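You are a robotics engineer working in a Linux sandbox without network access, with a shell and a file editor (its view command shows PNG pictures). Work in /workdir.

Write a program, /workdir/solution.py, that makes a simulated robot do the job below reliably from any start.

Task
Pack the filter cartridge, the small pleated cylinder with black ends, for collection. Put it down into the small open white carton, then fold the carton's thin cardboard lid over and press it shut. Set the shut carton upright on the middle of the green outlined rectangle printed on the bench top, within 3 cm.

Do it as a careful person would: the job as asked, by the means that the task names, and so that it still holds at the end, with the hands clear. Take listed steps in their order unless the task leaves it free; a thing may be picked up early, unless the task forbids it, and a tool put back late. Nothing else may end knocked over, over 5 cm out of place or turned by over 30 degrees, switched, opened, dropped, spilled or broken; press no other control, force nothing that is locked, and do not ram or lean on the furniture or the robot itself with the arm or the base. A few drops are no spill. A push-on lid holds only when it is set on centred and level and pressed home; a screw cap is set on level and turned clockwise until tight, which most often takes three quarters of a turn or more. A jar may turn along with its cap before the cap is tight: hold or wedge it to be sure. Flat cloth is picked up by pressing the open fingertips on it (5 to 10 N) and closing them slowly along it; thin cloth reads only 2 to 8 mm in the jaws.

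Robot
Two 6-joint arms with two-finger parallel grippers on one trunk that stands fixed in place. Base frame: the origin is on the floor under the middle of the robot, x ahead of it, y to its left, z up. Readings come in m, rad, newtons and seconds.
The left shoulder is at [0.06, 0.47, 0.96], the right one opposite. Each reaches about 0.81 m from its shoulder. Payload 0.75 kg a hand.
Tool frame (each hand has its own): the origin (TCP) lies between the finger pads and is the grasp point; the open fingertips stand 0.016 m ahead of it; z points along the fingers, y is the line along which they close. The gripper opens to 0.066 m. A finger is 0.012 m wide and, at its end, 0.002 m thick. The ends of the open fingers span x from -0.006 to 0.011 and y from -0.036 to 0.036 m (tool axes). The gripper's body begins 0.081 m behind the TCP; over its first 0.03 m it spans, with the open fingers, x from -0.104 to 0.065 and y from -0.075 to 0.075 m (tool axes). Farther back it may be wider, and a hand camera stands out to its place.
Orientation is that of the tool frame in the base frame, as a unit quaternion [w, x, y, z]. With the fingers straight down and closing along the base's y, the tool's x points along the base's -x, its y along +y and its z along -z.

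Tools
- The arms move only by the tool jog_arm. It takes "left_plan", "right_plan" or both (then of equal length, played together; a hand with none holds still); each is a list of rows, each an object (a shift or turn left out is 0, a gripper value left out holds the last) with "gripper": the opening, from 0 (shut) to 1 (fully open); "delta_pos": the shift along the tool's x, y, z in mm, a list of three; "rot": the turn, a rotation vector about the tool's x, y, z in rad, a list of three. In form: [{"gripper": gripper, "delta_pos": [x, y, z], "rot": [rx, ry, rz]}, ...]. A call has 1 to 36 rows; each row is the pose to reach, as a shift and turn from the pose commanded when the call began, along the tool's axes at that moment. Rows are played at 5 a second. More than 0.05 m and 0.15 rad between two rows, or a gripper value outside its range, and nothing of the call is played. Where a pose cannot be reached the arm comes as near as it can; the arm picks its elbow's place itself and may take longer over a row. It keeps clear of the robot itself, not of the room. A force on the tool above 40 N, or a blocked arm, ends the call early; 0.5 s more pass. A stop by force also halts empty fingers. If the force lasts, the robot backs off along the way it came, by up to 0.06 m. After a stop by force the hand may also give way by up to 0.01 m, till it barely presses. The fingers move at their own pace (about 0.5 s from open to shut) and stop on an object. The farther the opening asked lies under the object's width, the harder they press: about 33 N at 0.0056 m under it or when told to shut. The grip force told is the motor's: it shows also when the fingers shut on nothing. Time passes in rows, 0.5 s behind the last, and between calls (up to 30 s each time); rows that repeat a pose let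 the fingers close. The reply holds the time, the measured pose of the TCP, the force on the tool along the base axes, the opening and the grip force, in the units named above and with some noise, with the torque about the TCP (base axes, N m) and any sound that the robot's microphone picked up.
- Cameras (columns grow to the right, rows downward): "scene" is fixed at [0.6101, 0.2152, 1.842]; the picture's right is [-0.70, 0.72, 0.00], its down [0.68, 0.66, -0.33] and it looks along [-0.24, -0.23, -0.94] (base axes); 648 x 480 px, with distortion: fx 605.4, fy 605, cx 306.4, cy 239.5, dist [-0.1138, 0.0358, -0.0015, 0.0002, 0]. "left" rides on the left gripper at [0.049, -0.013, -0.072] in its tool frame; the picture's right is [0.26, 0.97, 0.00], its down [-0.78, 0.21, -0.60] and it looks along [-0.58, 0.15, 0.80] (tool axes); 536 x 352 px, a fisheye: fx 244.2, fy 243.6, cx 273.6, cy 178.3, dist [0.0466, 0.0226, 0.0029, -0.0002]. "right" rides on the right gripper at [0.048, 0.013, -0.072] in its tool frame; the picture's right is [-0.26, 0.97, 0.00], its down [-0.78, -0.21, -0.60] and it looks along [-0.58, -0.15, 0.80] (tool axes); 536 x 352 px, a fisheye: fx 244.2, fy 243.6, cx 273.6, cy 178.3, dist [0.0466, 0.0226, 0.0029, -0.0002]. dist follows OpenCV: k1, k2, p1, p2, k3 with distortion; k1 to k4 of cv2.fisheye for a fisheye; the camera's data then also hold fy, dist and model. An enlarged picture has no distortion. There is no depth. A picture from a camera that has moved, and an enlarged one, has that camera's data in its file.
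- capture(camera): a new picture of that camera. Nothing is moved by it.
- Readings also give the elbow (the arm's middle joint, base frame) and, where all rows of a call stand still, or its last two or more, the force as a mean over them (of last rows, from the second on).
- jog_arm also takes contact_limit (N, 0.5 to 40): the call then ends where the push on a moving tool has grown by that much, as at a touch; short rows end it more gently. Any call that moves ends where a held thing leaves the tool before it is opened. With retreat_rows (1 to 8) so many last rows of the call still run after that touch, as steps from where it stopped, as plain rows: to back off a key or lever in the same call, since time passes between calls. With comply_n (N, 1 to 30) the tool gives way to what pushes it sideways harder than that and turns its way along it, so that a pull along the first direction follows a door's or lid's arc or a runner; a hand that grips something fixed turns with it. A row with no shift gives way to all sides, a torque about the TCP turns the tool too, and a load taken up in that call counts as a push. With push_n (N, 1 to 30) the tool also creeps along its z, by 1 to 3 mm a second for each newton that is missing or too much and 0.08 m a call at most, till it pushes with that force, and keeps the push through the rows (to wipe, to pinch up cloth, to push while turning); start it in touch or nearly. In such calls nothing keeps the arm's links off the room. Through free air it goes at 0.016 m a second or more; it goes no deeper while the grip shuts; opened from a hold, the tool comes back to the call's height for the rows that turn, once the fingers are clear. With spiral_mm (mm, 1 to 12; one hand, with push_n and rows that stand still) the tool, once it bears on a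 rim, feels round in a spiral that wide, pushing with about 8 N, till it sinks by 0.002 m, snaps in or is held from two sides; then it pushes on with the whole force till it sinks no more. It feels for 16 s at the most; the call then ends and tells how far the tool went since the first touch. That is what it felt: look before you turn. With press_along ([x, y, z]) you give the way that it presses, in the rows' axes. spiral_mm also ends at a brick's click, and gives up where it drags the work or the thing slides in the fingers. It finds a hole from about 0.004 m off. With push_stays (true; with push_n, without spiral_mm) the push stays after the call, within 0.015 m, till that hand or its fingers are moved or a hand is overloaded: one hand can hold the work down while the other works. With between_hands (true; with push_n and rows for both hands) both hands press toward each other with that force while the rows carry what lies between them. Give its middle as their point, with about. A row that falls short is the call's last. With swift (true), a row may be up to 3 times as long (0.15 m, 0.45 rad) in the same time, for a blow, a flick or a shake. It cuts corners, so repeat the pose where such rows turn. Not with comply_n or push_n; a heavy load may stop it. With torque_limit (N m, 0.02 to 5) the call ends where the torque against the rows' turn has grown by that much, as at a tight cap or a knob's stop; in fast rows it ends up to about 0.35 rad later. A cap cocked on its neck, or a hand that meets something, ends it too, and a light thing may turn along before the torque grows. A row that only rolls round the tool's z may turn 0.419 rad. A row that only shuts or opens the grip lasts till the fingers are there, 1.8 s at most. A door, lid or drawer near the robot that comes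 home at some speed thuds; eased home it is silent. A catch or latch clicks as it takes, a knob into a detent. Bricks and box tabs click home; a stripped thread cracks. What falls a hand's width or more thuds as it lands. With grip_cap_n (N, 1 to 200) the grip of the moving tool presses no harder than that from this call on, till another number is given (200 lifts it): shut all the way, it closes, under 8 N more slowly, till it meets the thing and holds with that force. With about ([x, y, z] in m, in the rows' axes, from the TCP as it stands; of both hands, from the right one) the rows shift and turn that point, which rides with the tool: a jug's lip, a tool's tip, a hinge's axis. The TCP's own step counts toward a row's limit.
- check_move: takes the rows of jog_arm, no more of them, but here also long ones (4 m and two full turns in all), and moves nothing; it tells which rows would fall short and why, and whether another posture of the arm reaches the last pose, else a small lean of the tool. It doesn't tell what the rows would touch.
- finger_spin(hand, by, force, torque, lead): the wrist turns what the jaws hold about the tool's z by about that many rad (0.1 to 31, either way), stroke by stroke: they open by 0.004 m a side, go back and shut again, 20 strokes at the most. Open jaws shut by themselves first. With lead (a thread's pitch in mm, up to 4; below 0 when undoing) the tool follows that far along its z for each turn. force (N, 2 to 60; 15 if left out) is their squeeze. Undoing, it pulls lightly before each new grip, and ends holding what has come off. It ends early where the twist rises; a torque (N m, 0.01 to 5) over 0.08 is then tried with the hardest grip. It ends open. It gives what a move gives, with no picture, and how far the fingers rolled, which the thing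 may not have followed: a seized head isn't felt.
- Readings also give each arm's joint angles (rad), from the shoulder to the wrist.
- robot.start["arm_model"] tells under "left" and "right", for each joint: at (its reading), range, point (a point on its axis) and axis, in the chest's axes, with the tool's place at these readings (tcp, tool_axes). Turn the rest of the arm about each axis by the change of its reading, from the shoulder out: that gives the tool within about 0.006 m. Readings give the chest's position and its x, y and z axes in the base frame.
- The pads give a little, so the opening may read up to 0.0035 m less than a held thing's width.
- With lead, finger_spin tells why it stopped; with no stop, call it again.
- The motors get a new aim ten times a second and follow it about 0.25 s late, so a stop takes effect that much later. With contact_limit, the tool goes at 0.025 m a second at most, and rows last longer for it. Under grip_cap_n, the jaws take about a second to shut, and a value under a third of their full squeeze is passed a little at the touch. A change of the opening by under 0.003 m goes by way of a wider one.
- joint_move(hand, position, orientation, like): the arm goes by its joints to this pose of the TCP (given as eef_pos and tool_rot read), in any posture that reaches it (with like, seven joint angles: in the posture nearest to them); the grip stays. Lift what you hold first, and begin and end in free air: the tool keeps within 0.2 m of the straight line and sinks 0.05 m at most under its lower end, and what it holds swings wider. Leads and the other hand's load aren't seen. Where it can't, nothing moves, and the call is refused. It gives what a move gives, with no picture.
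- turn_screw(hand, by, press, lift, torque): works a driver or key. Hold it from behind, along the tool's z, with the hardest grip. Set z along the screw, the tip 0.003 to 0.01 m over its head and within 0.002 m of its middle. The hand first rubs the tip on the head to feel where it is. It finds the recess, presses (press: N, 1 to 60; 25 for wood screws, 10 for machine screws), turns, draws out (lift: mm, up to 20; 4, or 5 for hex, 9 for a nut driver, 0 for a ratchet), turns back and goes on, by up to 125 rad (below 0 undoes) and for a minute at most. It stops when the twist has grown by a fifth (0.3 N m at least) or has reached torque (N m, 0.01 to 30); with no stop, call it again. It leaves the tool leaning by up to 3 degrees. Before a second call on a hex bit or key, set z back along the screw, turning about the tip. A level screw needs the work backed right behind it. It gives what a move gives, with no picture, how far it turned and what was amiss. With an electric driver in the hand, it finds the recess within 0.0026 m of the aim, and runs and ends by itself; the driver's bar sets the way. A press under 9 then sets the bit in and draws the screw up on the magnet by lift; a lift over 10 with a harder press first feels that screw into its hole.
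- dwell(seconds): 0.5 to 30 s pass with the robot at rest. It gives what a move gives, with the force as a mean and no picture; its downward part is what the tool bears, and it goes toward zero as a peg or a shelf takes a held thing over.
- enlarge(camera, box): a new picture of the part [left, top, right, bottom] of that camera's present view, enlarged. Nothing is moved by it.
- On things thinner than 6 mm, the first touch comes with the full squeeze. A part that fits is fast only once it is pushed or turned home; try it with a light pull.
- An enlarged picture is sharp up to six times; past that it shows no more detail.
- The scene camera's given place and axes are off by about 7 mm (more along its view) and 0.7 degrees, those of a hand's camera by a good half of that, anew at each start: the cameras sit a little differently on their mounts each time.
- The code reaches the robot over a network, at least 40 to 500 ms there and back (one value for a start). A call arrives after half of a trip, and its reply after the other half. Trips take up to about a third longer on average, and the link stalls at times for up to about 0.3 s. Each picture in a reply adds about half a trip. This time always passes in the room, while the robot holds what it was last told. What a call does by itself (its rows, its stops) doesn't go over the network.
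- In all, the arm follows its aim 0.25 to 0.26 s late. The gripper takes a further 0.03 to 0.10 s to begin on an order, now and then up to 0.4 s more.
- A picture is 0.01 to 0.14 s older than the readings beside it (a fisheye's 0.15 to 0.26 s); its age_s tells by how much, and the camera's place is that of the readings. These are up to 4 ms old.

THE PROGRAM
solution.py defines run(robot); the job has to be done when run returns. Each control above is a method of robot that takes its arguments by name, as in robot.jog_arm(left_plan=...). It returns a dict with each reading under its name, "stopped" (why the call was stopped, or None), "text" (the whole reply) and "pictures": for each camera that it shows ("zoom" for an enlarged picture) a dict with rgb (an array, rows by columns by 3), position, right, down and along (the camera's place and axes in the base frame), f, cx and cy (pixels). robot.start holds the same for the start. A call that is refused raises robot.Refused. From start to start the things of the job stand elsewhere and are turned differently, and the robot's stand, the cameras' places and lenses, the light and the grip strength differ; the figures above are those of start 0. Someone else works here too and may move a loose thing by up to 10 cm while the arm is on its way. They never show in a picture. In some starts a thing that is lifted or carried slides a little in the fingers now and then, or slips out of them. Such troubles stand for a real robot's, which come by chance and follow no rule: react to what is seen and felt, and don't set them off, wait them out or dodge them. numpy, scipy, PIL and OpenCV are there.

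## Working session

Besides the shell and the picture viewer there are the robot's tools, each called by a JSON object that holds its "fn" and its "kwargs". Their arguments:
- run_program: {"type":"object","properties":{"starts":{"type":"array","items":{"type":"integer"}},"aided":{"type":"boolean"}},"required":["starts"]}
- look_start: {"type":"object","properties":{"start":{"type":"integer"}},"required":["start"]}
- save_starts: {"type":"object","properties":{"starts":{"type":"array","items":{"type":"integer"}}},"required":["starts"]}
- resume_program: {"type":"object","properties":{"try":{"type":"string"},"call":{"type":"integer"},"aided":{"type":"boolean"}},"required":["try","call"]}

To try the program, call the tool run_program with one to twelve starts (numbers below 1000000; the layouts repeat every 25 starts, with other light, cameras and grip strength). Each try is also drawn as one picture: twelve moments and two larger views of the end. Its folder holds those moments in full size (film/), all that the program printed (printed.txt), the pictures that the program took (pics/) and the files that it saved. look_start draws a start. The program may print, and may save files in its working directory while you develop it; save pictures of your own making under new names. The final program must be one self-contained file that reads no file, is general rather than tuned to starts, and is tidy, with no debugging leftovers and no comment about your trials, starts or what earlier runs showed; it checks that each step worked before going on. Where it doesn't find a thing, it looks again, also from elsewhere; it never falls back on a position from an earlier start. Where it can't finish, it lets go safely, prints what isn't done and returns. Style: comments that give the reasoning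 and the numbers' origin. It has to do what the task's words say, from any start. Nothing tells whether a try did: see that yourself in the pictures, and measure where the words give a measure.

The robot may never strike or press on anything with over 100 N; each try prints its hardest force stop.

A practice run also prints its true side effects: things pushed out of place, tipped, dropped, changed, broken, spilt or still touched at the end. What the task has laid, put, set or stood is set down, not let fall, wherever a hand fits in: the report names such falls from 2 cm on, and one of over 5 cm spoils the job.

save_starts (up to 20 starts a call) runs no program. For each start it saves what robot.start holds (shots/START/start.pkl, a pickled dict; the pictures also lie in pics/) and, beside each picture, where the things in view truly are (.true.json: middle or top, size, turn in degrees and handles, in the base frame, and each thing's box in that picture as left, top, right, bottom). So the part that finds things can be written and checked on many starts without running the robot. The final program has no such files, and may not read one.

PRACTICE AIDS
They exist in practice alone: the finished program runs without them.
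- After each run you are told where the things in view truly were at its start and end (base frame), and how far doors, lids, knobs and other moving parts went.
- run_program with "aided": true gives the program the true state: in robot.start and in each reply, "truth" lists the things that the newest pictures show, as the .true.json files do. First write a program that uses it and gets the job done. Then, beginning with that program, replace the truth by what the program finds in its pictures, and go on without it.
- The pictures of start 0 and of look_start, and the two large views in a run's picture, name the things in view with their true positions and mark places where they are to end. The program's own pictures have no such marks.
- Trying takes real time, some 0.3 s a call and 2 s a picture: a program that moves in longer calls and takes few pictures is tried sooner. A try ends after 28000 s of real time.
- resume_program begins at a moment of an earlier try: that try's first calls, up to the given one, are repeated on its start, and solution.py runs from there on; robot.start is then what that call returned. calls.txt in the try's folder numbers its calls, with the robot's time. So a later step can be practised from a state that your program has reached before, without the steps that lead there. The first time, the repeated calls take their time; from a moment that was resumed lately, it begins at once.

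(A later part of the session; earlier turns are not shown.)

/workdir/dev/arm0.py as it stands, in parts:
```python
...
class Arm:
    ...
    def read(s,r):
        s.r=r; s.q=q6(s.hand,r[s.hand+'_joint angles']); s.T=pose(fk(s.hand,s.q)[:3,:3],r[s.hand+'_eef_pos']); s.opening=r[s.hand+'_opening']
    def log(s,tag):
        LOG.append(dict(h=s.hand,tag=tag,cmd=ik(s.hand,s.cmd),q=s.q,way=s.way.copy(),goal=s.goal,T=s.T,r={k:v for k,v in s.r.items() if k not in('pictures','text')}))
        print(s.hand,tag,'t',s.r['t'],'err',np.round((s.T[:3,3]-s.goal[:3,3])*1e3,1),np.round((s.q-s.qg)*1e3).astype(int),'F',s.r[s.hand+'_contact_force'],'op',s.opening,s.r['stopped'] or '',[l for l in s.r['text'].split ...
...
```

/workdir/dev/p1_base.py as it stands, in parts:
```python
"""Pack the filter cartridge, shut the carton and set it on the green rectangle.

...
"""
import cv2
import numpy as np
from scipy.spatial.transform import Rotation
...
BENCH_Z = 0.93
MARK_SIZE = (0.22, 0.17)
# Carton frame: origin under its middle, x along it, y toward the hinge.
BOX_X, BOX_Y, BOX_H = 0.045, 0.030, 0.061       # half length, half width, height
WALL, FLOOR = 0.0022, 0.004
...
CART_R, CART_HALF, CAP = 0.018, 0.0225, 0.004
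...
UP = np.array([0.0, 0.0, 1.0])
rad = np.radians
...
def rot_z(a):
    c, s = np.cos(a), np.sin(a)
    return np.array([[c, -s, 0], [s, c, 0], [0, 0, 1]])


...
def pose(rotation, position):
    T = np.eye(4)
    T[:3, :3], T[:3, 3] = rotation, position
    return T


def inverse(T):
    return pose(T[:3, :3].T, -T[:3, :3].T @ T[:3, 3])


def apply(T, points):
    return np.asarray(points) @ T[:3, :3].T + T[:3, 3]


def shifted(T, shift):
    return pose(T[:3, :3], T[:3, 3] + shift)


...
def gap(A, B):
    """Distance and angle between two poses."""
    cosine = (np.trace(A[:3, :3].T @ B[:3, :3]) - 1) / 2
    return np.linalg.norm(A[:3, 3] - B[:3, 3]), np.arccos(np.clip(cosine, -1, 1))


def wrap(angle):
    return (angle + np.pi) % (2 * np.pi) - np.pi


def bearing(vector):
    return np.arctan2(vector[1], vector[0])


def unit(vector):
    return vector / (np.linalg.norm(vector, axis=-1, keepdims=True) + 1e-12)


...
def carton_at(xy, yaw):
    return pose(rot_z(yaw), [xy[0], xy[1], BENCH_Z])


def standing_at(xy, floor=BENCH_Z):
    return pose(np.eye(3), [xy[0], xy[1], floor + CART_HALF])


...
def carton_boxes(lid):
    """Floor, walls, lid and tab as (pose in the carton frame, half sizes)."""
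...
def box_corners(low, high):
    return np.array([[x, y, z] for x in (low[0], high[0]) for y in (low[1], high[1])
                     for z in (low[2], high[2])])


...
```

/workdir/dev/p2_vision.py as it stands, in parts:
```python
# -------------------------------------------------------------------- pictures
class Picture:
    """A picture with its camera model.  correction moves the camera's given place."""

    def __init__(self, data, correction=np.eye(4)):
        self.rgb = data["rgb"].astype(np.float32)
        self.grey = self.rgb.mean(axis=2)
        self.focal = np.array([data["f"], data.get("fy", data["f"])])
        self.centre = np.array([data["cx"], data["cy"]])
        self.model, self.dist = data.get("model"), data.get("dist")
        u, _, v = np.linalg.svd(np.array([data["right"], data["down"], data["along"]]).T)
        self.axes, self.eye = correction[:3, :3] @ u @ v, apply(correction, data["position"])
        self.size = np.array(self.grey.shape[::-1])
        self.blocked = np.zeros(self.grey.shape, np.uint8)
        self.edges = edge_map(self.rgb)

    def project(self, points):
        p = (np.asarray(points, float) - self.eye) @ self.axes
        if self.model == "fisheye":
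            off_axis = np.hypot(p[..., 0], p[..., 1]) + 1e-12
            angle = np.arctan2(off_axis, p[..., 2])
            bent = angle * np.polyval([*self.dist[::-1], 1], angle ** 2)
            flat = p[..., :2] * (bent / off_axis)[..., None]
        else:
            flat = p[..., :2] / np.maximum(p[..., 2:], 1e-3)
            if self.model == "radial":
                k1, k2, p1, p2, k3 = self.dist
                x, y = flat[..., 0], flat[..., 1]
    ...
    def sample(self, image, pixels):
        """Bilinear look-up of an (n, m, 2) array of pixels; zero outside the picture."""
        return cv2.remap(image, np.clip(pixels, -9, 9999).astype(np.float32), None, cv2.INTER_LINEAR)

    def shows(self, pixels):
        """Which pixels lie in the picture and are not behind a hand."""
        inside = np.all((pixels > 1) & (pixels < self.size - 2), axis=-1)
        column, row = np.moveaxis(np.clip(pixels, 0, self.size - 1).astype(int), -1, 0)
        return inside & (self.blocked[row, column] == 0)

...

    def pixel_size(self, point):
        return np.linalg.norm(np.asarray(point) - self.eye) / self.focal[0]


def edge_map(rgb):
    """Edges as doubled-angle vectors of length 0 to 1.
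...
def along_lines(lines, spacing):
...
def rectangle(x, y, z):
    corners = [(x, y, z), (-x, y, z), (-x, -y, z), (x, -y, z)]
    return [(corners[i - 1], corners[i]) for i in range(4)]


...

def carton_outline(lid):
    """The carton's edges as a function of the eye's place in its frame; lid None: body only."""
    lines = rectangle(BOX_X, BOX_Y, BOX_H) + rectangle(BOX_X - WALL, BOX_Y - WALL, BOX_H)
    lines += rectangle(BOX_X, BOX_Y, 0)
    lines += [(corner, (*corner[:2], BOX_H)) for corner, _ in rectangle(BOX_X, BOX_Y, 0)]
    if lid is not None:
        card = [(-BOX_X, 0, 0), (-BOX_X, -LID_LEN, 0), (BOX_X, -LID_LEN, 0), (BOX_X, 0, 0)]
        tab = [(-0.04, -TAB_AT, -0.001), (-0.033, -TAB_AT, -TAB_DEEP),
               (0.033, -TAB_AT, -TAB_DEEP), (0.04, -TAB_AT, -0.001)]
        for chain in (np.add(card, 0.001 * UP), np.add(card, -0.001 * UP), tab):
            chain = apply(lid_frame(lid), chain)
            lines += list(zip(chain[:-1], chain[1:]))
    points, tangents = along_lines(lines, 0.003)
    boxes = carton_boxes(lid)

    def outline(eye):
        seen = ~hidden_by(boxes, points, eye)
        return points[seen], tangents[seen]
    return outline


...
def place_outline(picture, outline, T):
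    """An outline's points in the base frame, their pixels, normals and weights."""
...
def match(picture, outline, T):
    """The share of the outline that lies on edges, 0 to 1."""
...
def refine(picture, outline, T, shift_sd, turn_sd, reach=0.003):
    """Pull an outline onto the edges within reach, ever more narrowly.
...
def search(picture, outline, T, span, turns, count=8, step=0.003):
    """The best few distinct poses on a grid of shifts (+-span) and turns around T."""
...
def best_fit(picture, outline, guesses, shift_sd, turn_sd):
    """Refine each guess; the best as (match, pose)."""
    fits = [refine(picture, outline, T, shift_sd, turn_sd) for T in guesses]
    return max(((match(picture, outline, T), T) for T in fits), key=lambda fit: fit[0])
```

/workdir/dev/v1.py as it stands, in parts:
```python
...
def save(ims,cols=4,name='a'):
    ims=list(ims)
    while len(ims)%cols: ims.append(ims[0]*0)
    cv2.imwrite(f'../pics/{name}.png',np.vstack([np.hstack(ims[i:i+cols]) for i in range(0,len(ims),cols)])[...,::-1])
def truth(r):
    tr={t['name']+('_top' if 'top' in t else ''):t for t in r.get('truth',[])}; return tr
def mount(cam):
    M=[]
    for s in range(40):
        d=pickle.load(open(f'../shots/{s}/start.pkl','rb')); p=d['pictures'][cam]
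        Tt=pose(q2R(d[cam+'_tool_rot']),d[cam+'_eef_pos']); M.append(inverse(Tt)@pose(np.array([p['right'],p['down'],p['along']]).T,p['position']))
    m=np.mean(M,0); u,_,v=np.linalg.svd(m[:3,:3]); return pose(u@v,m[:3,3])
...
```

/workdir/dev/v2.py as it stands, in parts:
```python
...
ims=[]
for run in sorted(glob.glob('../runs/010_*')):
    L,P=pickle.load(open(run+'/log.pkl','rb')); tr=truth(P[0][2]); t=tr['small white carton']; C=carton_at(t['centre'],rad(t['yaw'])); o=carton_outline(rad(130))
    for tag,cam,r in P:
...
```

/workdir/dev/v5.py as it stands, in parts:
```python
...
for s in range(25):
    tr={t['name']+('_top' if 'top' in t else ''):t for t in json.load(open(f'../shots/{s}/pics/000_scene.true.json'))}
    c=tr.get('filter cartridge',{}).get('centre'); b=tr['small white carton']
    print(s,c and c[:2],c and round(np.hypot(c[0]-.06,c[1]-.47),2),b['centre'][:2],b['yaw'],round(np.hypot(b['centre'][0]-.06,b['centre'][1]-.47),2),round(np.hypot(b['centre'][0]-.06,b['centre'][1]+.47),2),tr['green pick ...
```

```bash
cd /workdir/dev; python - <<'E'
s=open('p2_vision.py').read()
s=s.replace('''        self.edges = edge_map(self.rgb)
''','''        self.edges = edge_map(self.rgb)
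        # Colours are judged against the bench's, so light and colour cast drop out.
        shade = self.rgb / self.bench_colour()
        self.level = shade.mean(axis=2)
        self.tint = np.ptp(shade, axis=2) / (self.level + 0.1)

    def bench_colour(self):
        pixels = self.project(bench_grid(0.005))
        shown = self.shows(pixels)
        colours = self.sample(self.rgb, pixels)[shown] if shown.sum() > 50 else self.rgb.reshape(-1, 3)
        grey = colours.mean(axis=1)
        return np.median(colours[grey >= np.percentile(grey, 65)], axis=0) + 1
''')
s=s.replace('''        self.grey = self.rgb.mean(axis=2)
''','')
s=s.replace("np.array(self.grey.shape[::-1])","np.array(self.rgb.shape[1::-1])").replace("np.zeros(self.grey.shape, np.uint8)","np.zeros(self.rgb.shape[:2], np.uint8)")
s=s.replace('''    def pixel_size(self''','''    def read(self, image, points):
        """An image's values at those of the points that are in view."""
        pixels = self.project(points)
        return self.sample(image, pixels[None])[0][self.shows(pixels)]

    def pixel_size(self''')
s=s.replace('''class Picture:''','''def bench_grid(cell):
    x, y = np.meshgrid(np.arange(*WORK_X, cell), np.arange(*WORK_Y, cell), indexing="ij")
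    return np.dstack([x, y, np.full(x.shape, BENCH_Z)])


class Picture:''')
open('p2_vision.py','w').write(s)
s=open('p1_base.py').read()
s=s.replace('''MARK_SIZE = (0.22, 0.17)
''','''MARK_SIZE = (0.22, 0.17)
WORK_X, WORK_Y = (0.2, 0.68), (-0.44, 0.44)     # the stretch that the arms can reach
''')
s=s.replace('''import cv2
''','''from functools import lru_cache

import cv2
''')
open('p1_base.py','w').write(s)
s=open('p2_vision.py').read()
s=s.replace("def carton_outline(lid):","@lru_cache(maxsize=None)\ndef carton_outline(lid):")
open('p2_vision.py','w').write(s)
E
cat > p3_scene.py <<'E'
# -------------------------------------------------------------- finding things
# How far a fit may stray in the scene camera: a thing stands level on the bench.
ON_BENCH = ((0.01, 0.01, 0.003), (0.005, 0.005, 0.1))


def turns_about_z(degrees):
    return [angle * UP for angle in rad(degrees)]


def share(flags):
    return float(np.mean(flags)) if len(flags) else 0.0


def ring(radius, z, count=16):
    angles = np.linspace(0, 2 * np.pi, count, endpoint=False)
    return np.c_[radius * np.cos(angles), radius * np.sin(angles), np.full(count, z)]


def mouth_points(carton):
    """A grid over the carton's opening."""
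    x, y = np.meshgrid(np.linspace(-0.039, 0.039, 40), np.linspace(-0.024, 0.024, 25))
    return apply(carton, np.c_[x.ravel(), y.ravel(), np.full(x.size, BOX_H)])


def looks_like_carton(picture, T):
    """0 to 1: white card, shaded or not, but for the third that the cartridge may fill."""
    points = mouth_points(T)
    pale = (picture.read(picture.tint, points) < 0.22) & (picture.read(picture.level, points) > 0.35)
    return min(1.0, share(pale) / 0.6)


def looks_like_cartridge(picture, T):
    """0 to 1: black caps, pleats that are not, and bench on at least some sides."""
    eye = apply(inverse(T), picture.eye)
    slant = abs(unit(eye)[2])
    facing = ring(CART_R, 0, 32)
    facing = facing[unit(facing) @ unit(eye * [1, 1, 0]) > 0.6]
    if slant > 0.35:
        caps = ring(0.7 * CART_R, np.sign(eye[2]) * CART_HALF)
    else:
        caps = np.vstack([facing + side * (CART_HALF - CAP / 2) * UP for side in (-1, 1)])
    black = share(np.clip((0.7 - picture.read(picture.level, apply(T, caps))) / 0.2, 0, 1))
    pleats = share(picture.read(picture.tint, apply(T, facing)) > 0.12) if slant < 0.6 else 1.0
    around = T[:3, 3] + ring(0.042, 0)
    bench = share((picture.read(picture.level, around) > 0.55) & (picture.read(picture.tint, around) < 0.22))
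    return black * min(1.0, pleats / 0.4) * min(1.0, bench / 0.35)


def sweep(picture, outline, looks_right, T, turns):
    """Places for a thing, posed like T, all over the bench: (score, pose), the best first."""
    tile, fits = 0.04, []
    for x in np.arange(WORK_X[0] + tile, WORK_X[1], 2 * tile):
        for y in np.arange(WORK_Y[0] + tile, WORK_Y[1], 2 * tile):
            middle = pose(T[:3, :3], [x, y, T[2, 3]])
            if not picture.shows(picture.project(middle[:3, 3] + ring(tile, 0, 4))).any():
                continue
            for guess in search(picture, outline, middle, (tile, tile, 0), turns, count=2, step=0.004):
                if looks_right(picture, guess) > 0.2:
                    score, fit = best_fit(picture, outline, [guess], *ON_BENCH)
                    fits.append((score * looks_right(picture, fit), fit))
    distinct = []
    for score, fit in sorted(fits, key=lambda entry: -entry[0]):
        if all(gap(fit, other)[0] > 0.03 for _, other in distinct):
            distinct.append((score, fit))
    return distinct


def evidence(picture, outline, T):
    """Like match, but summed, so that outlines of different lengths can be compared.
    A line laid at random scores about 0.2."""
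    return (match(picture, outline, T) - 0.2) * place_outline(picture, outline, T)[3].sum()


def fit_carton(picture, guess, lids):
    """The carton near a guess, either way round and at one of these lid angles."""
    guesses = search(picture, carton_outline(None), guess, (0.012, 0.012, 0), turns_about_z([-8, 0, 8]),
                     count=3, step=0.002)
    bodies = [refine(picture, carton_outline(None), T, *ON_BENCH) for T in guesses]
    options = [(lid, T @ pose(rot_z(turn), 0)) for T in bodies for turn in (0, np.pi) for lid in lids]
    options.sort(key=lambda option: -evidence(picture, carton_outline(option[0]), option[1]))
    options = [(lid, refine(picture, carton_outline(lid), T, *ON_BENCH)) for lid, T in options[:4]]
    lid, T = max(options, key=lambda option: evidence(picture, carton_outline(option[0]), option[1]))
    return match(picture, carton_outline(lid), T) * looks_like_carton(picture, T), T, lid


def find_mark(picture):
    """The green rectangle as (score, pose): thin lines that are greener than their sides."""
    red, green, blue = np.moveaxis(picture.rgb, 2, 0)
    greenness = (2 * green - red - blue) / (red + green + blue + 30)
    lines = cv2.morphologyEx(greenness, cv2.MORPH_TOPHAT, np.ones((9, 9), np.uint8))
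    lines = np.minimum(lines * (cv2.medianBlur(picture.tint, 5) < 0.6), 0.08) / 0.08
    grid = bench_grid(CELL)
    top = cv2.GaussianBlur(picture.sample(lines, picture.project(grid)), (0, 0), 1.0)
    border = along_lines(rectangle(*(np.array(MARK_SIZE) / 2 - 0.0025), 0), CELL)[0]
    best = (0.0, None)
    for yaw in rad(np.arange(0, 180, 2)):
        rows, columns = np.round(border @ rot_z(yaw).T / CELL + 60).astype(int).T[:2]
        stencil = np.zeros((121, 121), np.float32)
        np.add.at(stencil, (rows, columns), 1 / len(border))
        scores = cv2.filter2D(top, -1, stencil, borderType=cv2.BORDER_CONSTANT)
        if scores.max() > best[0]:
            best = (scores.max(), pose(rot_z(yaw), grid.reshape(-1, 3)[scores.argmax()]))
    return best_fit(picture, mark_outline, [best[1]], *ON_BENCH) if best[0] > 0.1 else (0.0, None)


CELL = 0.0025                                   # of the bench map


class Bench:
    """A map of the bench top: how far each spot is from its edge and from other things."""

    def __init__(self, picture, mark, own_things):
        grid = bench_grid(CELL)
        pixels = picture.project(grid)
        level, tint = picture.sample(picture.level, pixels), picture.sample(picture.tint, pixels)
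        # Bare bench is bench-coloured and smooth; shadows on it are soft.
        rough = cv2.morphologyEx(cv2.GaussianBlur(level, (0, 0), 0.7), cv2.MORPH_GRADIENT, np.ones((3, 3)))
        bare = (level > 0.55) & (tint < 0.15) & (rough < 0.08)
        printed = np.all(np.abs(apply(inverse(mark), grid)[..., :2]) < np.add(MARK_SIZE, 0.014) / 2, axis=2)
        bare |= printed & (cv2.medianBlur(picture.sample(cv2.medianBlur(picture.tint, 5), pixels), 5) < 0.3)
        bare = cv2.morphologyEx(bare.astype(np.uint8), cv2.MORPH_OPEN, np.ones((3, 3)))
        # Carton and cartridge are known in 3D and are left off the map.
        own = np.zeros(picture.level.shape, np.float32)
        for corners in own_things:
            cv2.fillConvexPoly(own, cv2.convexHull(picture.project(corners).astype(np.int32)), 1)
        own = cv2.dilate(picture.sample(own, pixels), np.ones((11, 11))) > 0
        labels = cv2.connectedComponents(bare | own, connectivity=4)[1]
        free = labels == np.bincount(labels[printed & (bare > 0)]).argmax()
        top = np.zeros(free.shape, np.uint8)
        cv2.fillConvexPoly(top, cv2.convexHull(cv2.findNonZero(bare * free)), 1)
        # Nothing stands in front of the bench's edge; behind it, all that is not bare may.
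        behind_edge = np.maximum.accumulate(cv2.erode(top, np.ones((5, 1))), axis=0) > 0
        taken = cv2.morphologyEx((behind_edge & ~free).astype(np.uint8), cv2.MORPH_OPEN, np.ones((3, 3)))
        self.to_edge = CELL * cv2.distanceTransform(np.pad(top, 1), cv2.DIST_L2, 5)[1:-1, 1:-1]
        self.to_things = CELL * cv2.distanceTransform(1 - taken, cv2.DIST_L2, 5)

    @staticmethod
    def at(table, points):
        cells = np.round((points[..., :2] - [WORK_X[0], WORK_Y[0]]) / CELL).astype(int)
        rows, columns = np.moveaxis(np.clip(cells, 0, np.subtract(table.shape, 1)), -1, 0)
        return table[rows, columns]
E
cat > v6.py <<'E'
exec(open('v1.py').read()); exec(open('p3_scene.py').read())
import json
def tru(s):
    d=json.load(open(f'../shots/{s}/pics/000_scene.true.json')); return truth({'truth':d['things']})
LIDS=[rad(a) for a in range(0,151,10)]
def one(s):
    if s<40: d=pickle.load(open(f'../shots/{s}/start.pkl','rb')); tr=tru(s)
    else: d=pickle.load(open(sorted(glob.glob('../runs/010_*'))[s-40]+'/log.pkl','rb'))[1][0][2]; tr=truth(d)
    p=Picture(d['pictures']['scene'])
    t0=time.time(); f=sweep(p,carton_outline(None),looks_like_carton,carton_at((0,0),0),turns_about_z(np.arange(0,180,9))); t1=time.time()
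    b=tr['small white carton']; out=f'{s} '+' '.join('%.2f%s'%(m,'*' if np.hypot(*(T[:2,3]-b['centre'][:2]))<0.025 and abs(wrap(2*(bearing(T[:3,0])-rad(b['yaw']))))<0.3 else '') for m,T in f[:3])
    m,C,lid=fit_carton(p,f[0][1],LIDS); out+=' -> %.2f lid %d dyaw %.1f'%(m,np.degrees(lid)+.5,np.degrees(wrap(bearing(C[:3,0])-rad(b['yaw']))))
    f=sweep(p,cartridge_outline,looks_like_cartridge,standing_at((0,0)),turns_about_z([0]))
    c=tr.get('filter cartridge')
    if c: out+=' | '+' '.join('%.2f%s'%(m,'*' if np.hypot(*(T[:2,3]-c['centre'][:2]))<0.025 else '') for m,T in f[:3])
    m,M=find_mark(p); out+=' | mark %.2f %s'%(m,np.round((M[:2,3]-tr['green pick-up mark_top']['top'][:2])*1e3))
    own=[np.vstack([apply(C@F,box_corners(-np.array(h),h)) for F,h in carton_boxes(lid)])]+[apply(T,box_corners([-.018,-.018,-.0225],[.018,.018,.0285])) for _,T in f[:1]]
    B=Bench(p,M,own); t=p.sample(p.rgb,p.project(bench_grid(CELL))).astype(np.uint8); t[B.to_things==0]=t[B.to_things==0]//2+np.array([120,0,120],np.uint8); t[(B.to_edge>0)&(B.to_edge<0.004)]=(0,0,255)
    t=t[::-1,::-1].copy(); cv2.putText(t,str(s),(4,14),0,0.5,(0,255,255),1,16)
    return out,t
if __name__=='__main__':
    from multiprocessing import Pool
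    cv2.setNumThreads(1)
    R=Pool(2).map(one,eval(sys.argv[1]))
    for o,_ in R: print(o)
    save([t for _,t in R][-30:],5)
E
export OMP_NUM_THREADS=1 OPENBLAS_NUM_THREADS=1; time python v6.py "range(48)"
```

```text
0 0.50* 0.45 0.41 -> 0.64 lid 130 dyaw 0.1 | 0.60* 0.33 0.28 | mark 0.70 [-2. -6.]
1 0.64* 0.46 0.41 -> 0.61 lid 130 dyaw 0.0 | 0.47* 0.28 0.27 | mark 0.73 [3. 8.]
2 0.66* 0.46 0.44 -> 0.60 lid 130 dyaw 1.9 | 0.63* 0.37 0.30 | mark 0.67 [ 1. -3.]
3 0.52* 0.43 0.41 -> 0.51 lid 130 dyaw 0.3 | 0.72* 0.33 0.32 | mark 0.48 [ 13. -13.]
4 0.43 0.37 0.33 -> 0.66 lid 10 dyaw 6.2 | 0.65* 0.29 0.29 | mark 0.44 [-3. 15.]
5 0.53* 0.37 0.36 -> 0.51 lid 120 dyaw 0.3 | 0.66* 0.26 0.25 | mark 0.72 [13.  1.]
6 0.53* 0.43 0.40 -> 0.57 lid 130 dyaw 0.7 | 0.59* 0.31 0.30 | mark 0.68 [3. 6.]
7 0.54* 0.43 0.38 -> 0.51 lid 130 dyaw -0.8 | 0.59* 0.29 0.28 | mark 0.74 [4. 8.]
8 0.64* 0.40 0.36 -> 0.70 lid 0 dyaw 179.6 | 0.54* 0.34 0.29 | mark 0.80 [-5. -0.]
9 0.51* 0.41 0.40 -> 0.56 lid 130 dyaw 1.3 | 0.55* 0.40 0.36 | mark 0.62 [-6. -0.]
10 0.51* 0.43 0.41 -> 0.49 lid 150 dyaw 0.7 | 0.67* 0.25 0.23 | mark 0.71 [-1. 11.]
11 0.57* 0.33 0.33 -> 0.55 lid 130 dyaw -0.9 | 0.65* 0.32 0.31 | mark 0.75 [4. 4.]
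12 0.55* 0.49 0.43 -> 0.52 lid 150 dyaw -1.1 | 0.64* 0.29 0.28 | mark 0.78 [-4.  7.]
13 0.56* 0.41 0.39 -> 0.63 lid 130 dyaw 0.1 | 0.64* 0.30 0.20 | mark 0.78 [-18.  -1.]
14 0.55* 0.54 0.40 -> 0.54 lid 130 dyaw -0.3 | 0.44 0.37 0.31 | mark 0.41 [232. 227.]
15 0.49* 0.46 0.46 -> 0.59 lid 130 dyaw -0.6 | 0.65* 0.28 0.27 | mark 0.64 [ 6. -2.]
16 0.54* 0.47 0.41 -> 0.53 lid 130 dyaw 0.0 | 0.51* 0.30 0.28 | mark 0.68 [  1. -18.]
17 0.51* 0.49 0.45 -> 0.66 lid 130 dyaw -0.7 | 0.59* 0.42 0.40 | mark 0.74 [-2.  5.]
18 0.61* 0.39 0.38 -> 0.60 lid 130 dyaw 0.3 | 0.73* 0.35 0.29 | mark 0.52 [ -8. -13.]
19 0.50* 0.46 0.37 -> 0.53 lid 130 dyaw 0.9 | 0.62* 0.28 0.27 | mark 0.75 [ 10. -11.]
20 0.47* 0.47 0.39 -> 0.57 lid 130 dyaw 0.9 | 0.59* 0.35 0.27 | mark 0.69 [-5. -1.]
21 0.54* 0.47 0.40 -> 0.55 lid 130 dyaw -0.1 | 0.65* 0.39 0.34 | mark 0.64 [6. 6.]
22 0.57* 0.49 0.40 -> 0.61 lid 130 dyaw 0.2 | 0.54* 0.48 0.37 | mark 0.55 [ 10. -11.]
23 0.62* 0.56 0.43 -> 0.60 lid 140 dyaw -0.6 | 0.47 0.39 0.34 | mark 0.64 [ 4. -8.]
24 0.56* 0.51 0.47 -> 0.58 lid 130 dyaw -0.4 | 0.67* 0.34 0.28 | mark 0.57 [  2. -11.]
25 0.55 0.46 0.40 -> 0.56 lid 130 dyaw -0.1 | 0.64* 0.30 0.24 | mark 0.71 [ 20. -23.]
26 0.51* 0.42 0.40 -> 0.56 lid 130 dyaw 1.4 | 0.62* 0.29 0.26 | mark 0.61 [-15. -11.]
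27 0.62* 0.45 0.39 -> 0.60 lid 130 dyaw 1.1 | 0.63* 0.32 0.26 | mark 0.74 [2. 3.]
28 0.52* 0.46 0.41 -> 0.46 lid 110 dyaw -0.4 | 0.63* 0.29 0.27 | mark 0.59 [-0.  4.]
29 0.47 0.41 0.40 -> 0.58 lid 0 dyaw -173.5 | 0.65* 0.31 0.31 | mark 0.75 [ 2. -8.]
30 0.67* 0.37 0.36 -> 0.63 lid 130 dyaw -1.0 | 0.40 0.35 0.26* | mark 0.71 [  1. -12.]
31 0.48* 0.38 0.38 -> 0.53 lid 130 dyaw 0.2 | 0.61* 0.31 0.29 | mark 0.32 [-30.  -8.]
32 0.61* 0.45 0.42 -> 0.63 lid 130 dyaw -0.1 | 0.34 0.27 0.21 | mark 0.74 [  1. -20.]
33 0.54* 0.36 0.34 -> 0.51 lid 130 dyaw -0.0 | 0.63* 0.29 0.29 | mark 0.80 [8. 4.]
34 0.47* 0.45 0.38 -> 0.55 lid 130 dyaw -0.4 | 0.61* 0.36 0.29 | mark 0.59 [  3. -13.]
35 0.45* 0.44 0.40 -> 0.49 lid 130 dyaw 0.1 | 0.58* 0.30 0.28 | mark 0.53 [-12.  -7.]
36 0.53* 0.35 0.35 -> 0.51 lid 130 dyaw -0.9 | 0.63* 0.29 0.27 | mark 0.73 [7. 2.]
37 0.64* 0.48 0.45 -> 0.65 lid 130 dyaw 0.6 | 0.59* 0.28 0.27 | mark 0.77 [ 17. -11.]
38 0.45* 0.41 0.41 -> 0.46 lid 130 dyaw -1.0 | 0.50* 0.23 0.18 | mark 0.69 [-17.  -5.]
39 0.68* 0.49 0.45 -> 0.63 lid 130 dyaw 0.2 | 0.59* 0.39 0.37 | mark 0.65 [-1. -9.]
40 0.57* 0.41 0.38 -> 0.55 lid 130 dyaw 0.6 | 0.50* 0.29 0.27 | mark 0.73 [3. 8.]
41 0.63* 0.45 0.43 -> 0.58 lid 130 dyaw -0.7 | 0.57* 0.38 0.32 | mark 0.41 [231. 227.]
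42 0.69* 0.49 0.45 -> 0.61 lid 130 dyaw 1.7 | 0.63* 0.38 0.30 | mark 0.67 [ 0. -3.]
43 0.48* 0.47 0.41 -> 0.57 lid 130 dyaw 0.8 | 0.62* 0.36 0.28 | mark 0.70 [-5. -1.]
44 0.61* 0.50 0.47 -> 0.62 lid 130 dyaw -0.4 | 0.68* 0.34 0.28 | mark 0.58 [  2. -11.]
45 0.51* 0.45 0.42 -> 0.50 lid 130 dyaw 0.6 | 0.66* 0.29 0.29 | mark 0.70 [0. 9.]
46 0.53* 0.41 0.41 -> 0.58 lid 130 dyaw 0.9 | 0.61* 0.30 0.24 | mark 0.78 [3. 6.]
47 0.52* 0.41 0.40 -> 0.56 lid 130 dyaw 1.2 | 0.55* 0.40 0.35 | mark 0.68 [-7. -1.]
real	2m7.219s
user	4m9.738s
sys	0m0.380s
```

View /workdir/pics/a.png

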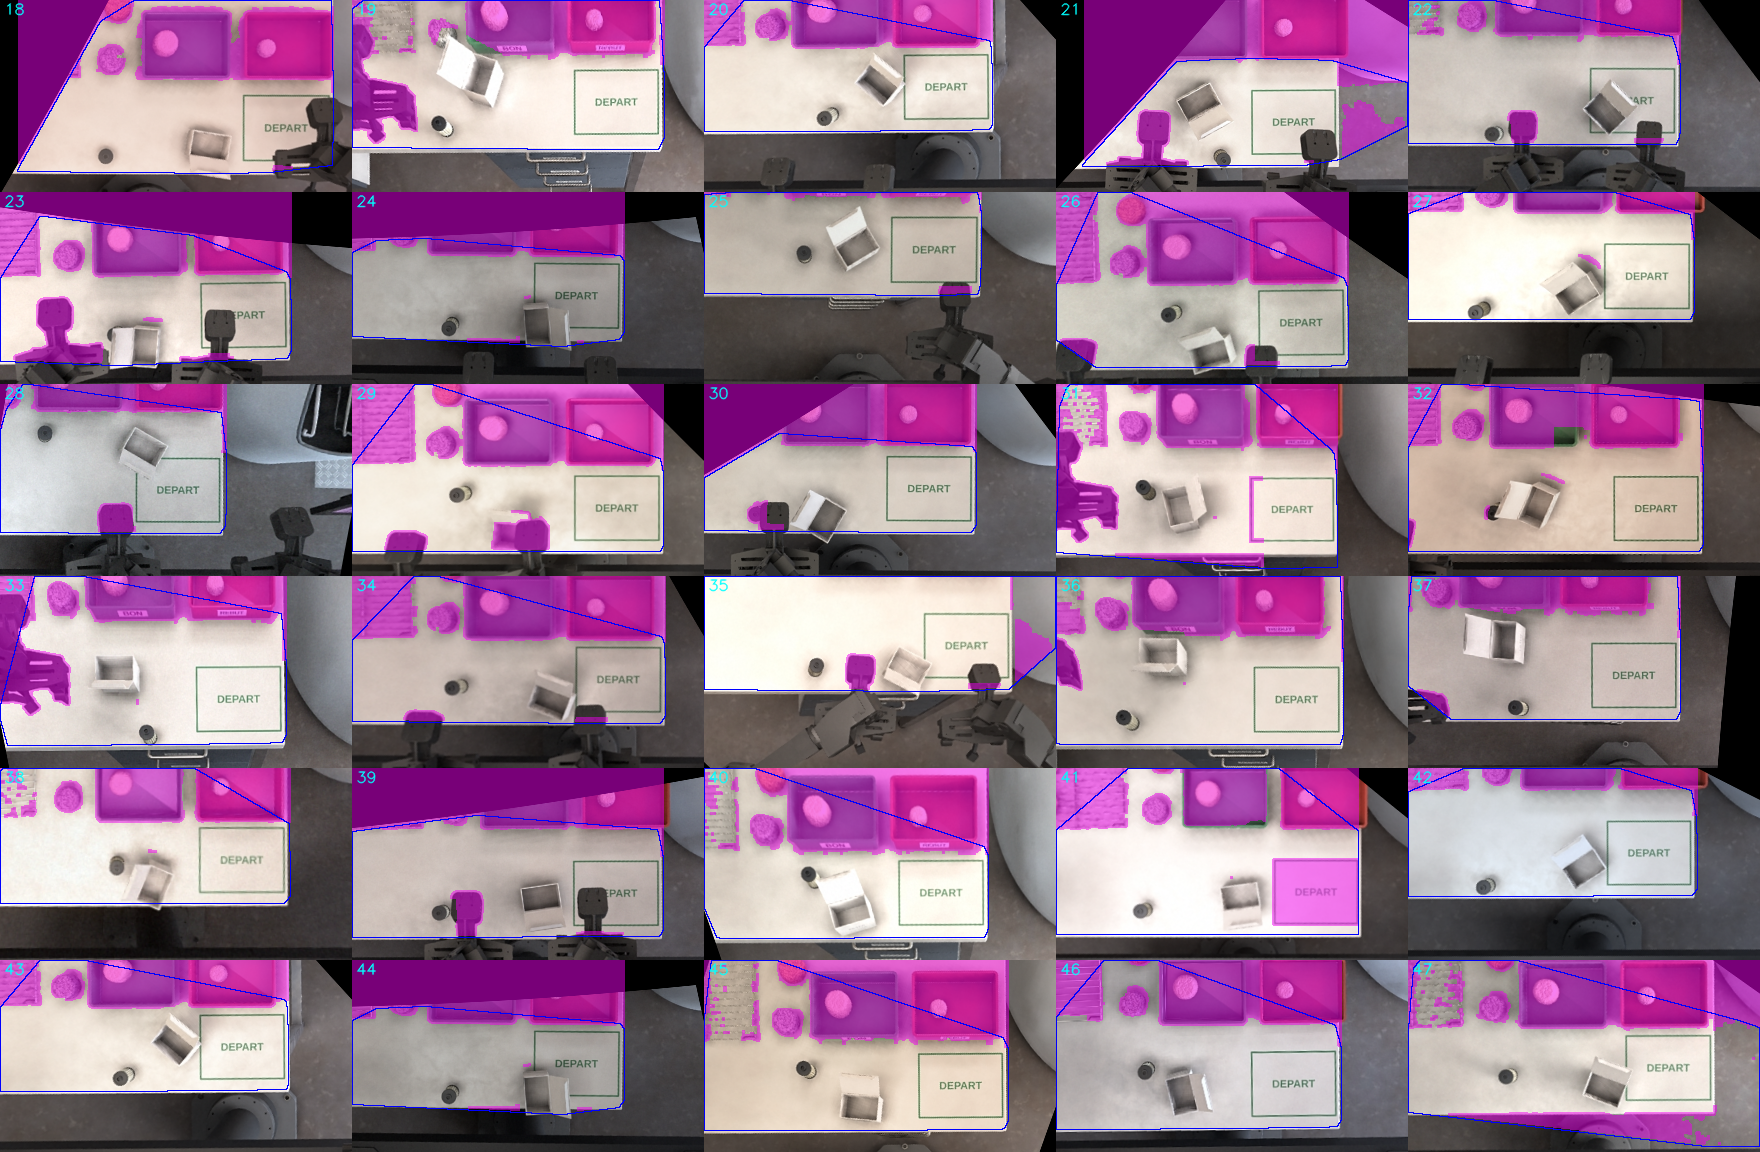

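```bash
cd /workdir/dev; python - <<'E'
s=open('p3_scene.py').read()
i=s.index('def find_mark')
s=s[:i]+'''def find_mark(picture):
    """The green rectangle as (score, pose): thin green lines with bench on both sides."""
    red, green, blue = np.moveaxis(picture.rgb, 2, 0)
    greenness = cv2.GaussianBlur((2 * green - red - blue) / (red + green + blue + 30), (0, 0), 0.7)
    grid = bench_grid(CELL)
    pixels = picture.project(grid)
    lines = cv2.morphologyEx(picture.sample(greenness, pixels), cv2.MORPH_TOPHAT, np.ones((5, 5)))
    lines = cv2.GaussianBlur(np.minimum(lines / 0.03, 1), (0, 0), 1.0)
    pale = (picture.sample(picture.tint, pixels) < 0.2) & (picture.sample(picture.level, pixels) > 0.5)
    pale = cv2.blur(pale.astype(np.float32), (55, 55))
    border = along_lines(rectangle(*(np.array(MARK_SIZE) / 2 - 0.0025), 0), CELL)[0]
    found = []
    for yaw in rad(np.arange(0, 180, 2)):
        rows, columns = np.round(border @ rot_z(yaw).T / CELL + 60).astype(int).T[:2]
        stencil = np.zeros((121, 121), np.float32)
        np.add.at(stencil, (rows, columns), 1 / len(border))
        scores = pale * cv2.filter2D(lines, -1, stencil, borderType=cv2.BORDER_CONSTANT)
        found.append((scores.max(), pose(rot_z(yaw), grid.reshape(-1, 3)[scores.argmax()])))
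    guess = max(found, key=lambda entry: entry[0])[1]
    # The camera's height is a little off, which shows as a rectangle of another size.
    return best_fit(picture, mark_outline, [shifted(guess, dz * UP) for dz in (-0.025, 0, 0.025)],
                    (0.01, 0.01, 0.02), ON_BENCH[1])


class Bench:
    """A map of the bench top: how far each spot is from its edge and from other things.

    The rectangle is printed in the bench's near right corner, so its own borders
    are taken as the edge."""

    def __init__(self, picture, mark, own_things):
        grid = bench_grid(CELL)
        pixels = picture.project(grid)
        level, tint = picture.sample(picture.level, pixels), picture.sample(picture.tint, pixels)
        # Bare bench is bench-coloured and smooth; the shadows on it are soft.
        rough = cv2.morphologyEx(cv2.GaussianBlur(level, (0, 0), 0.7), cv2.MORPH_GRADIENT, np.ones((3, 3)))
        taken = (level < 0.45) | (tint > 0.2) | (rough > 0.1)
        # The print is flat, and carton and cartridge are known in 3D: none goes on the map.
        known = np.zeros(picture.level.shape, np.float32)
        print_corners = apply(mark, [corner for corner, _ in rectangle(*np.array(MARK_SIZE) / 2, 0)])
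        for corners in (print_corners, *own_things):
            cv2.fillConvexPoly(known, cv2.convexHull(picture.project(corners).astype(np.int32)), 1)
        known = cv2.dilate(picture.sample(known, pixels), np.ones((11, 11))) > 0
        self.to_edge = np.min(grid[..., :2] - print_corners[:, :2].min(axis=0), axis=2)
        taken = (np.where(known, tint > 0.5, taken) & (self.to_edge > 0)).astype(np.uint8)
        taken = cv2.morphologyEx(taken, cv2.MORPH_CLOSE, np.ones((3, 3)))
        taken = cv2.morphologyEx(taken, cv2.MORPH_OPEN, np.ones((7, 7)))
        self.to_things = CELL * cv2.distanceTransform(1 - taken, cv2.DIST_L2, 5)

    @staticmethod
    def at(table, points):
        cells = np.round((points[..., :2] - [WORK_X[0], WORK_Y[0]]) / CELL).astype(int)
        rows, columns = np.moveaxis(np.clip(cells, 0, np.subtract(table.shape, 1)), -1, 0)
        return table[rows, columns]
'''
s=s.replace("ON_BENCH = (","ON_BENCH = (",1).replace("\n\n\ndef turns_about_z","\nCELL = 0.0025                                   # of the views from straight above\n\n\ndef turns_about_z")
open('p3_scene.py','w').write(s)
E
cat > v7.py <<'E'
exec(open('v1.py').read()); exec(open('p3_scene.py').read())
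import json
def tru(s):
    d=json.load(open(f'../shots/{s}/pics/000_scene.true.json')); return truth({'truth':d['things']})
def load(s):
    if s<40: d=pickle.load(open(f'../shots/{s}/start.pkl','rb')); tr=tru(s)
    else: d=pickle.load(open(sorted(glob.glob('../runs/010_*'))[s-40]+'/log.pkl','rb'))[1][0][2]; tr=truth(d)
    return Picture(d['pictures']['scene']),tr
if __name__=='__main__':
  ims=[];out=[]
  for s in range(48):
    p,tr=load(s); b=tr['small white carton']
    m,C,lid=fit_carton(p,carton_at(b['centre'],rad(b['yaw'])),[rad(130)])
    m,M=find_mark(p); out.append('%d: %.2f %s'%(s,m,np.round((M[:3,3]-tr['green pick-up mark_top']['top'])*1e3).astype(int)))
    own=[np.vstack([apply(C@F,box_corners(-np.array(h),h)) for F,h in carton_boxes(lid)])]
    if 'filter cartridge' in tr: own+=[apply(standing_at(tr['filter cartridge']['centre'][:2]+C[:2,3]-b['centre'][:2]),box_corners([-.018,-.018,-.0225],[.018,.018,.0285]))]
    B=Bench(p,M,own); t=p.sample(p.rgb,p.project(bench_grid(CELL))).astype(np.uint8); t[B.to_things==0]=t[B.to_things==0]//2+np.array([120,0,120],np.uint8); t[(B.to_edge>0)&(B.to_edge<0.003)]=(0,0,255)
    t=t[::-1,::-1].copy(); cv2.putText(t,str(s),(4,14),0,0.5,(0,255,255),1,16); ims.append(t)
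  print(' | '.join(out)); save(ims[23:],5)
E
python v7.py
```

```text
0: 0.81 [ -4 -12 -31] | 1: 0.80 [ 12  12 -26] | 2: 0.74 [  0  -5 -23] | 3: 0.53 [ 12 -24 -38] | 4: 0.48 [  2  12 -22] | 5: 0.76 [ 20   2 -25] | 6: 0.69 [ -3   6 -28] | 7: 0.77 [  8   8 -19] | 8: 0.79 [ -5  -1 -24] | 9: 0.66 [ -7  -1 -31] | 10: 0.72 [  8   7 -54] | 11: 0.78 [  9   4 -18] | 12: 0.79 [ -2   9 -21] | 13: 0.80 [-19  -3 -14] | 14: 0.64 [  2  -1 -44] | 15: 0.71 [  6  -3 -28] | 16: 0.69 [  1 -22 -18] | 17: 0.83 [ -4   4 -34] | 18: 0.53 [ -7 -16 -10] | 19: 0.77 [ 21  -8 -28] | 20: 0.74 [-10   5 -38] | 21: 0.69 [  5  -2 -32] | 22: 0.56 [ 12  -7 -26] | 23: 0.73 [  4  -8 -23] | 24: 0.64 [  0 -12 -23] | 25: 0.73 [ 24 -27 -21] | 26: 0.68 [-17  -9 -21] | 27: 0.77 [  0   7 -25] | 28: 0.67 [ -3  -4 -34] | 29: 0.78 [  0  -8 -22] | 30: 0.78 [  2 -16 -31] | 31: 0.76 [  8   9 -24] | 32: 0.78 [ -4 -18 -29] | 33: 0.81 [ 17   6 -26] | 34: 0.63 [  2 -10 -24] | 35: 0.57 [  0 -15 -38] | 36: 0.77 [ 13   3 -20] | 37: 0.81 [ 19  -9 -29] | 38: 0.73 [-26  -7 -35] | 39: 0.73 [  0 -12 -26] | 40: 0.80 [ 12  12 -26] | 41: 0.73 [  2  -1 -51] | 42: 0.74 [  0  -5 -23] | 43: 0.74 [-10   5 -38] | 44: 0.64 [  0 -12 -23] | 45: 0.79 [  5  10 -35] | 46: 0.78 [ 2  5 -7] | 47: 0.69 [ -7   0 -27]
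```

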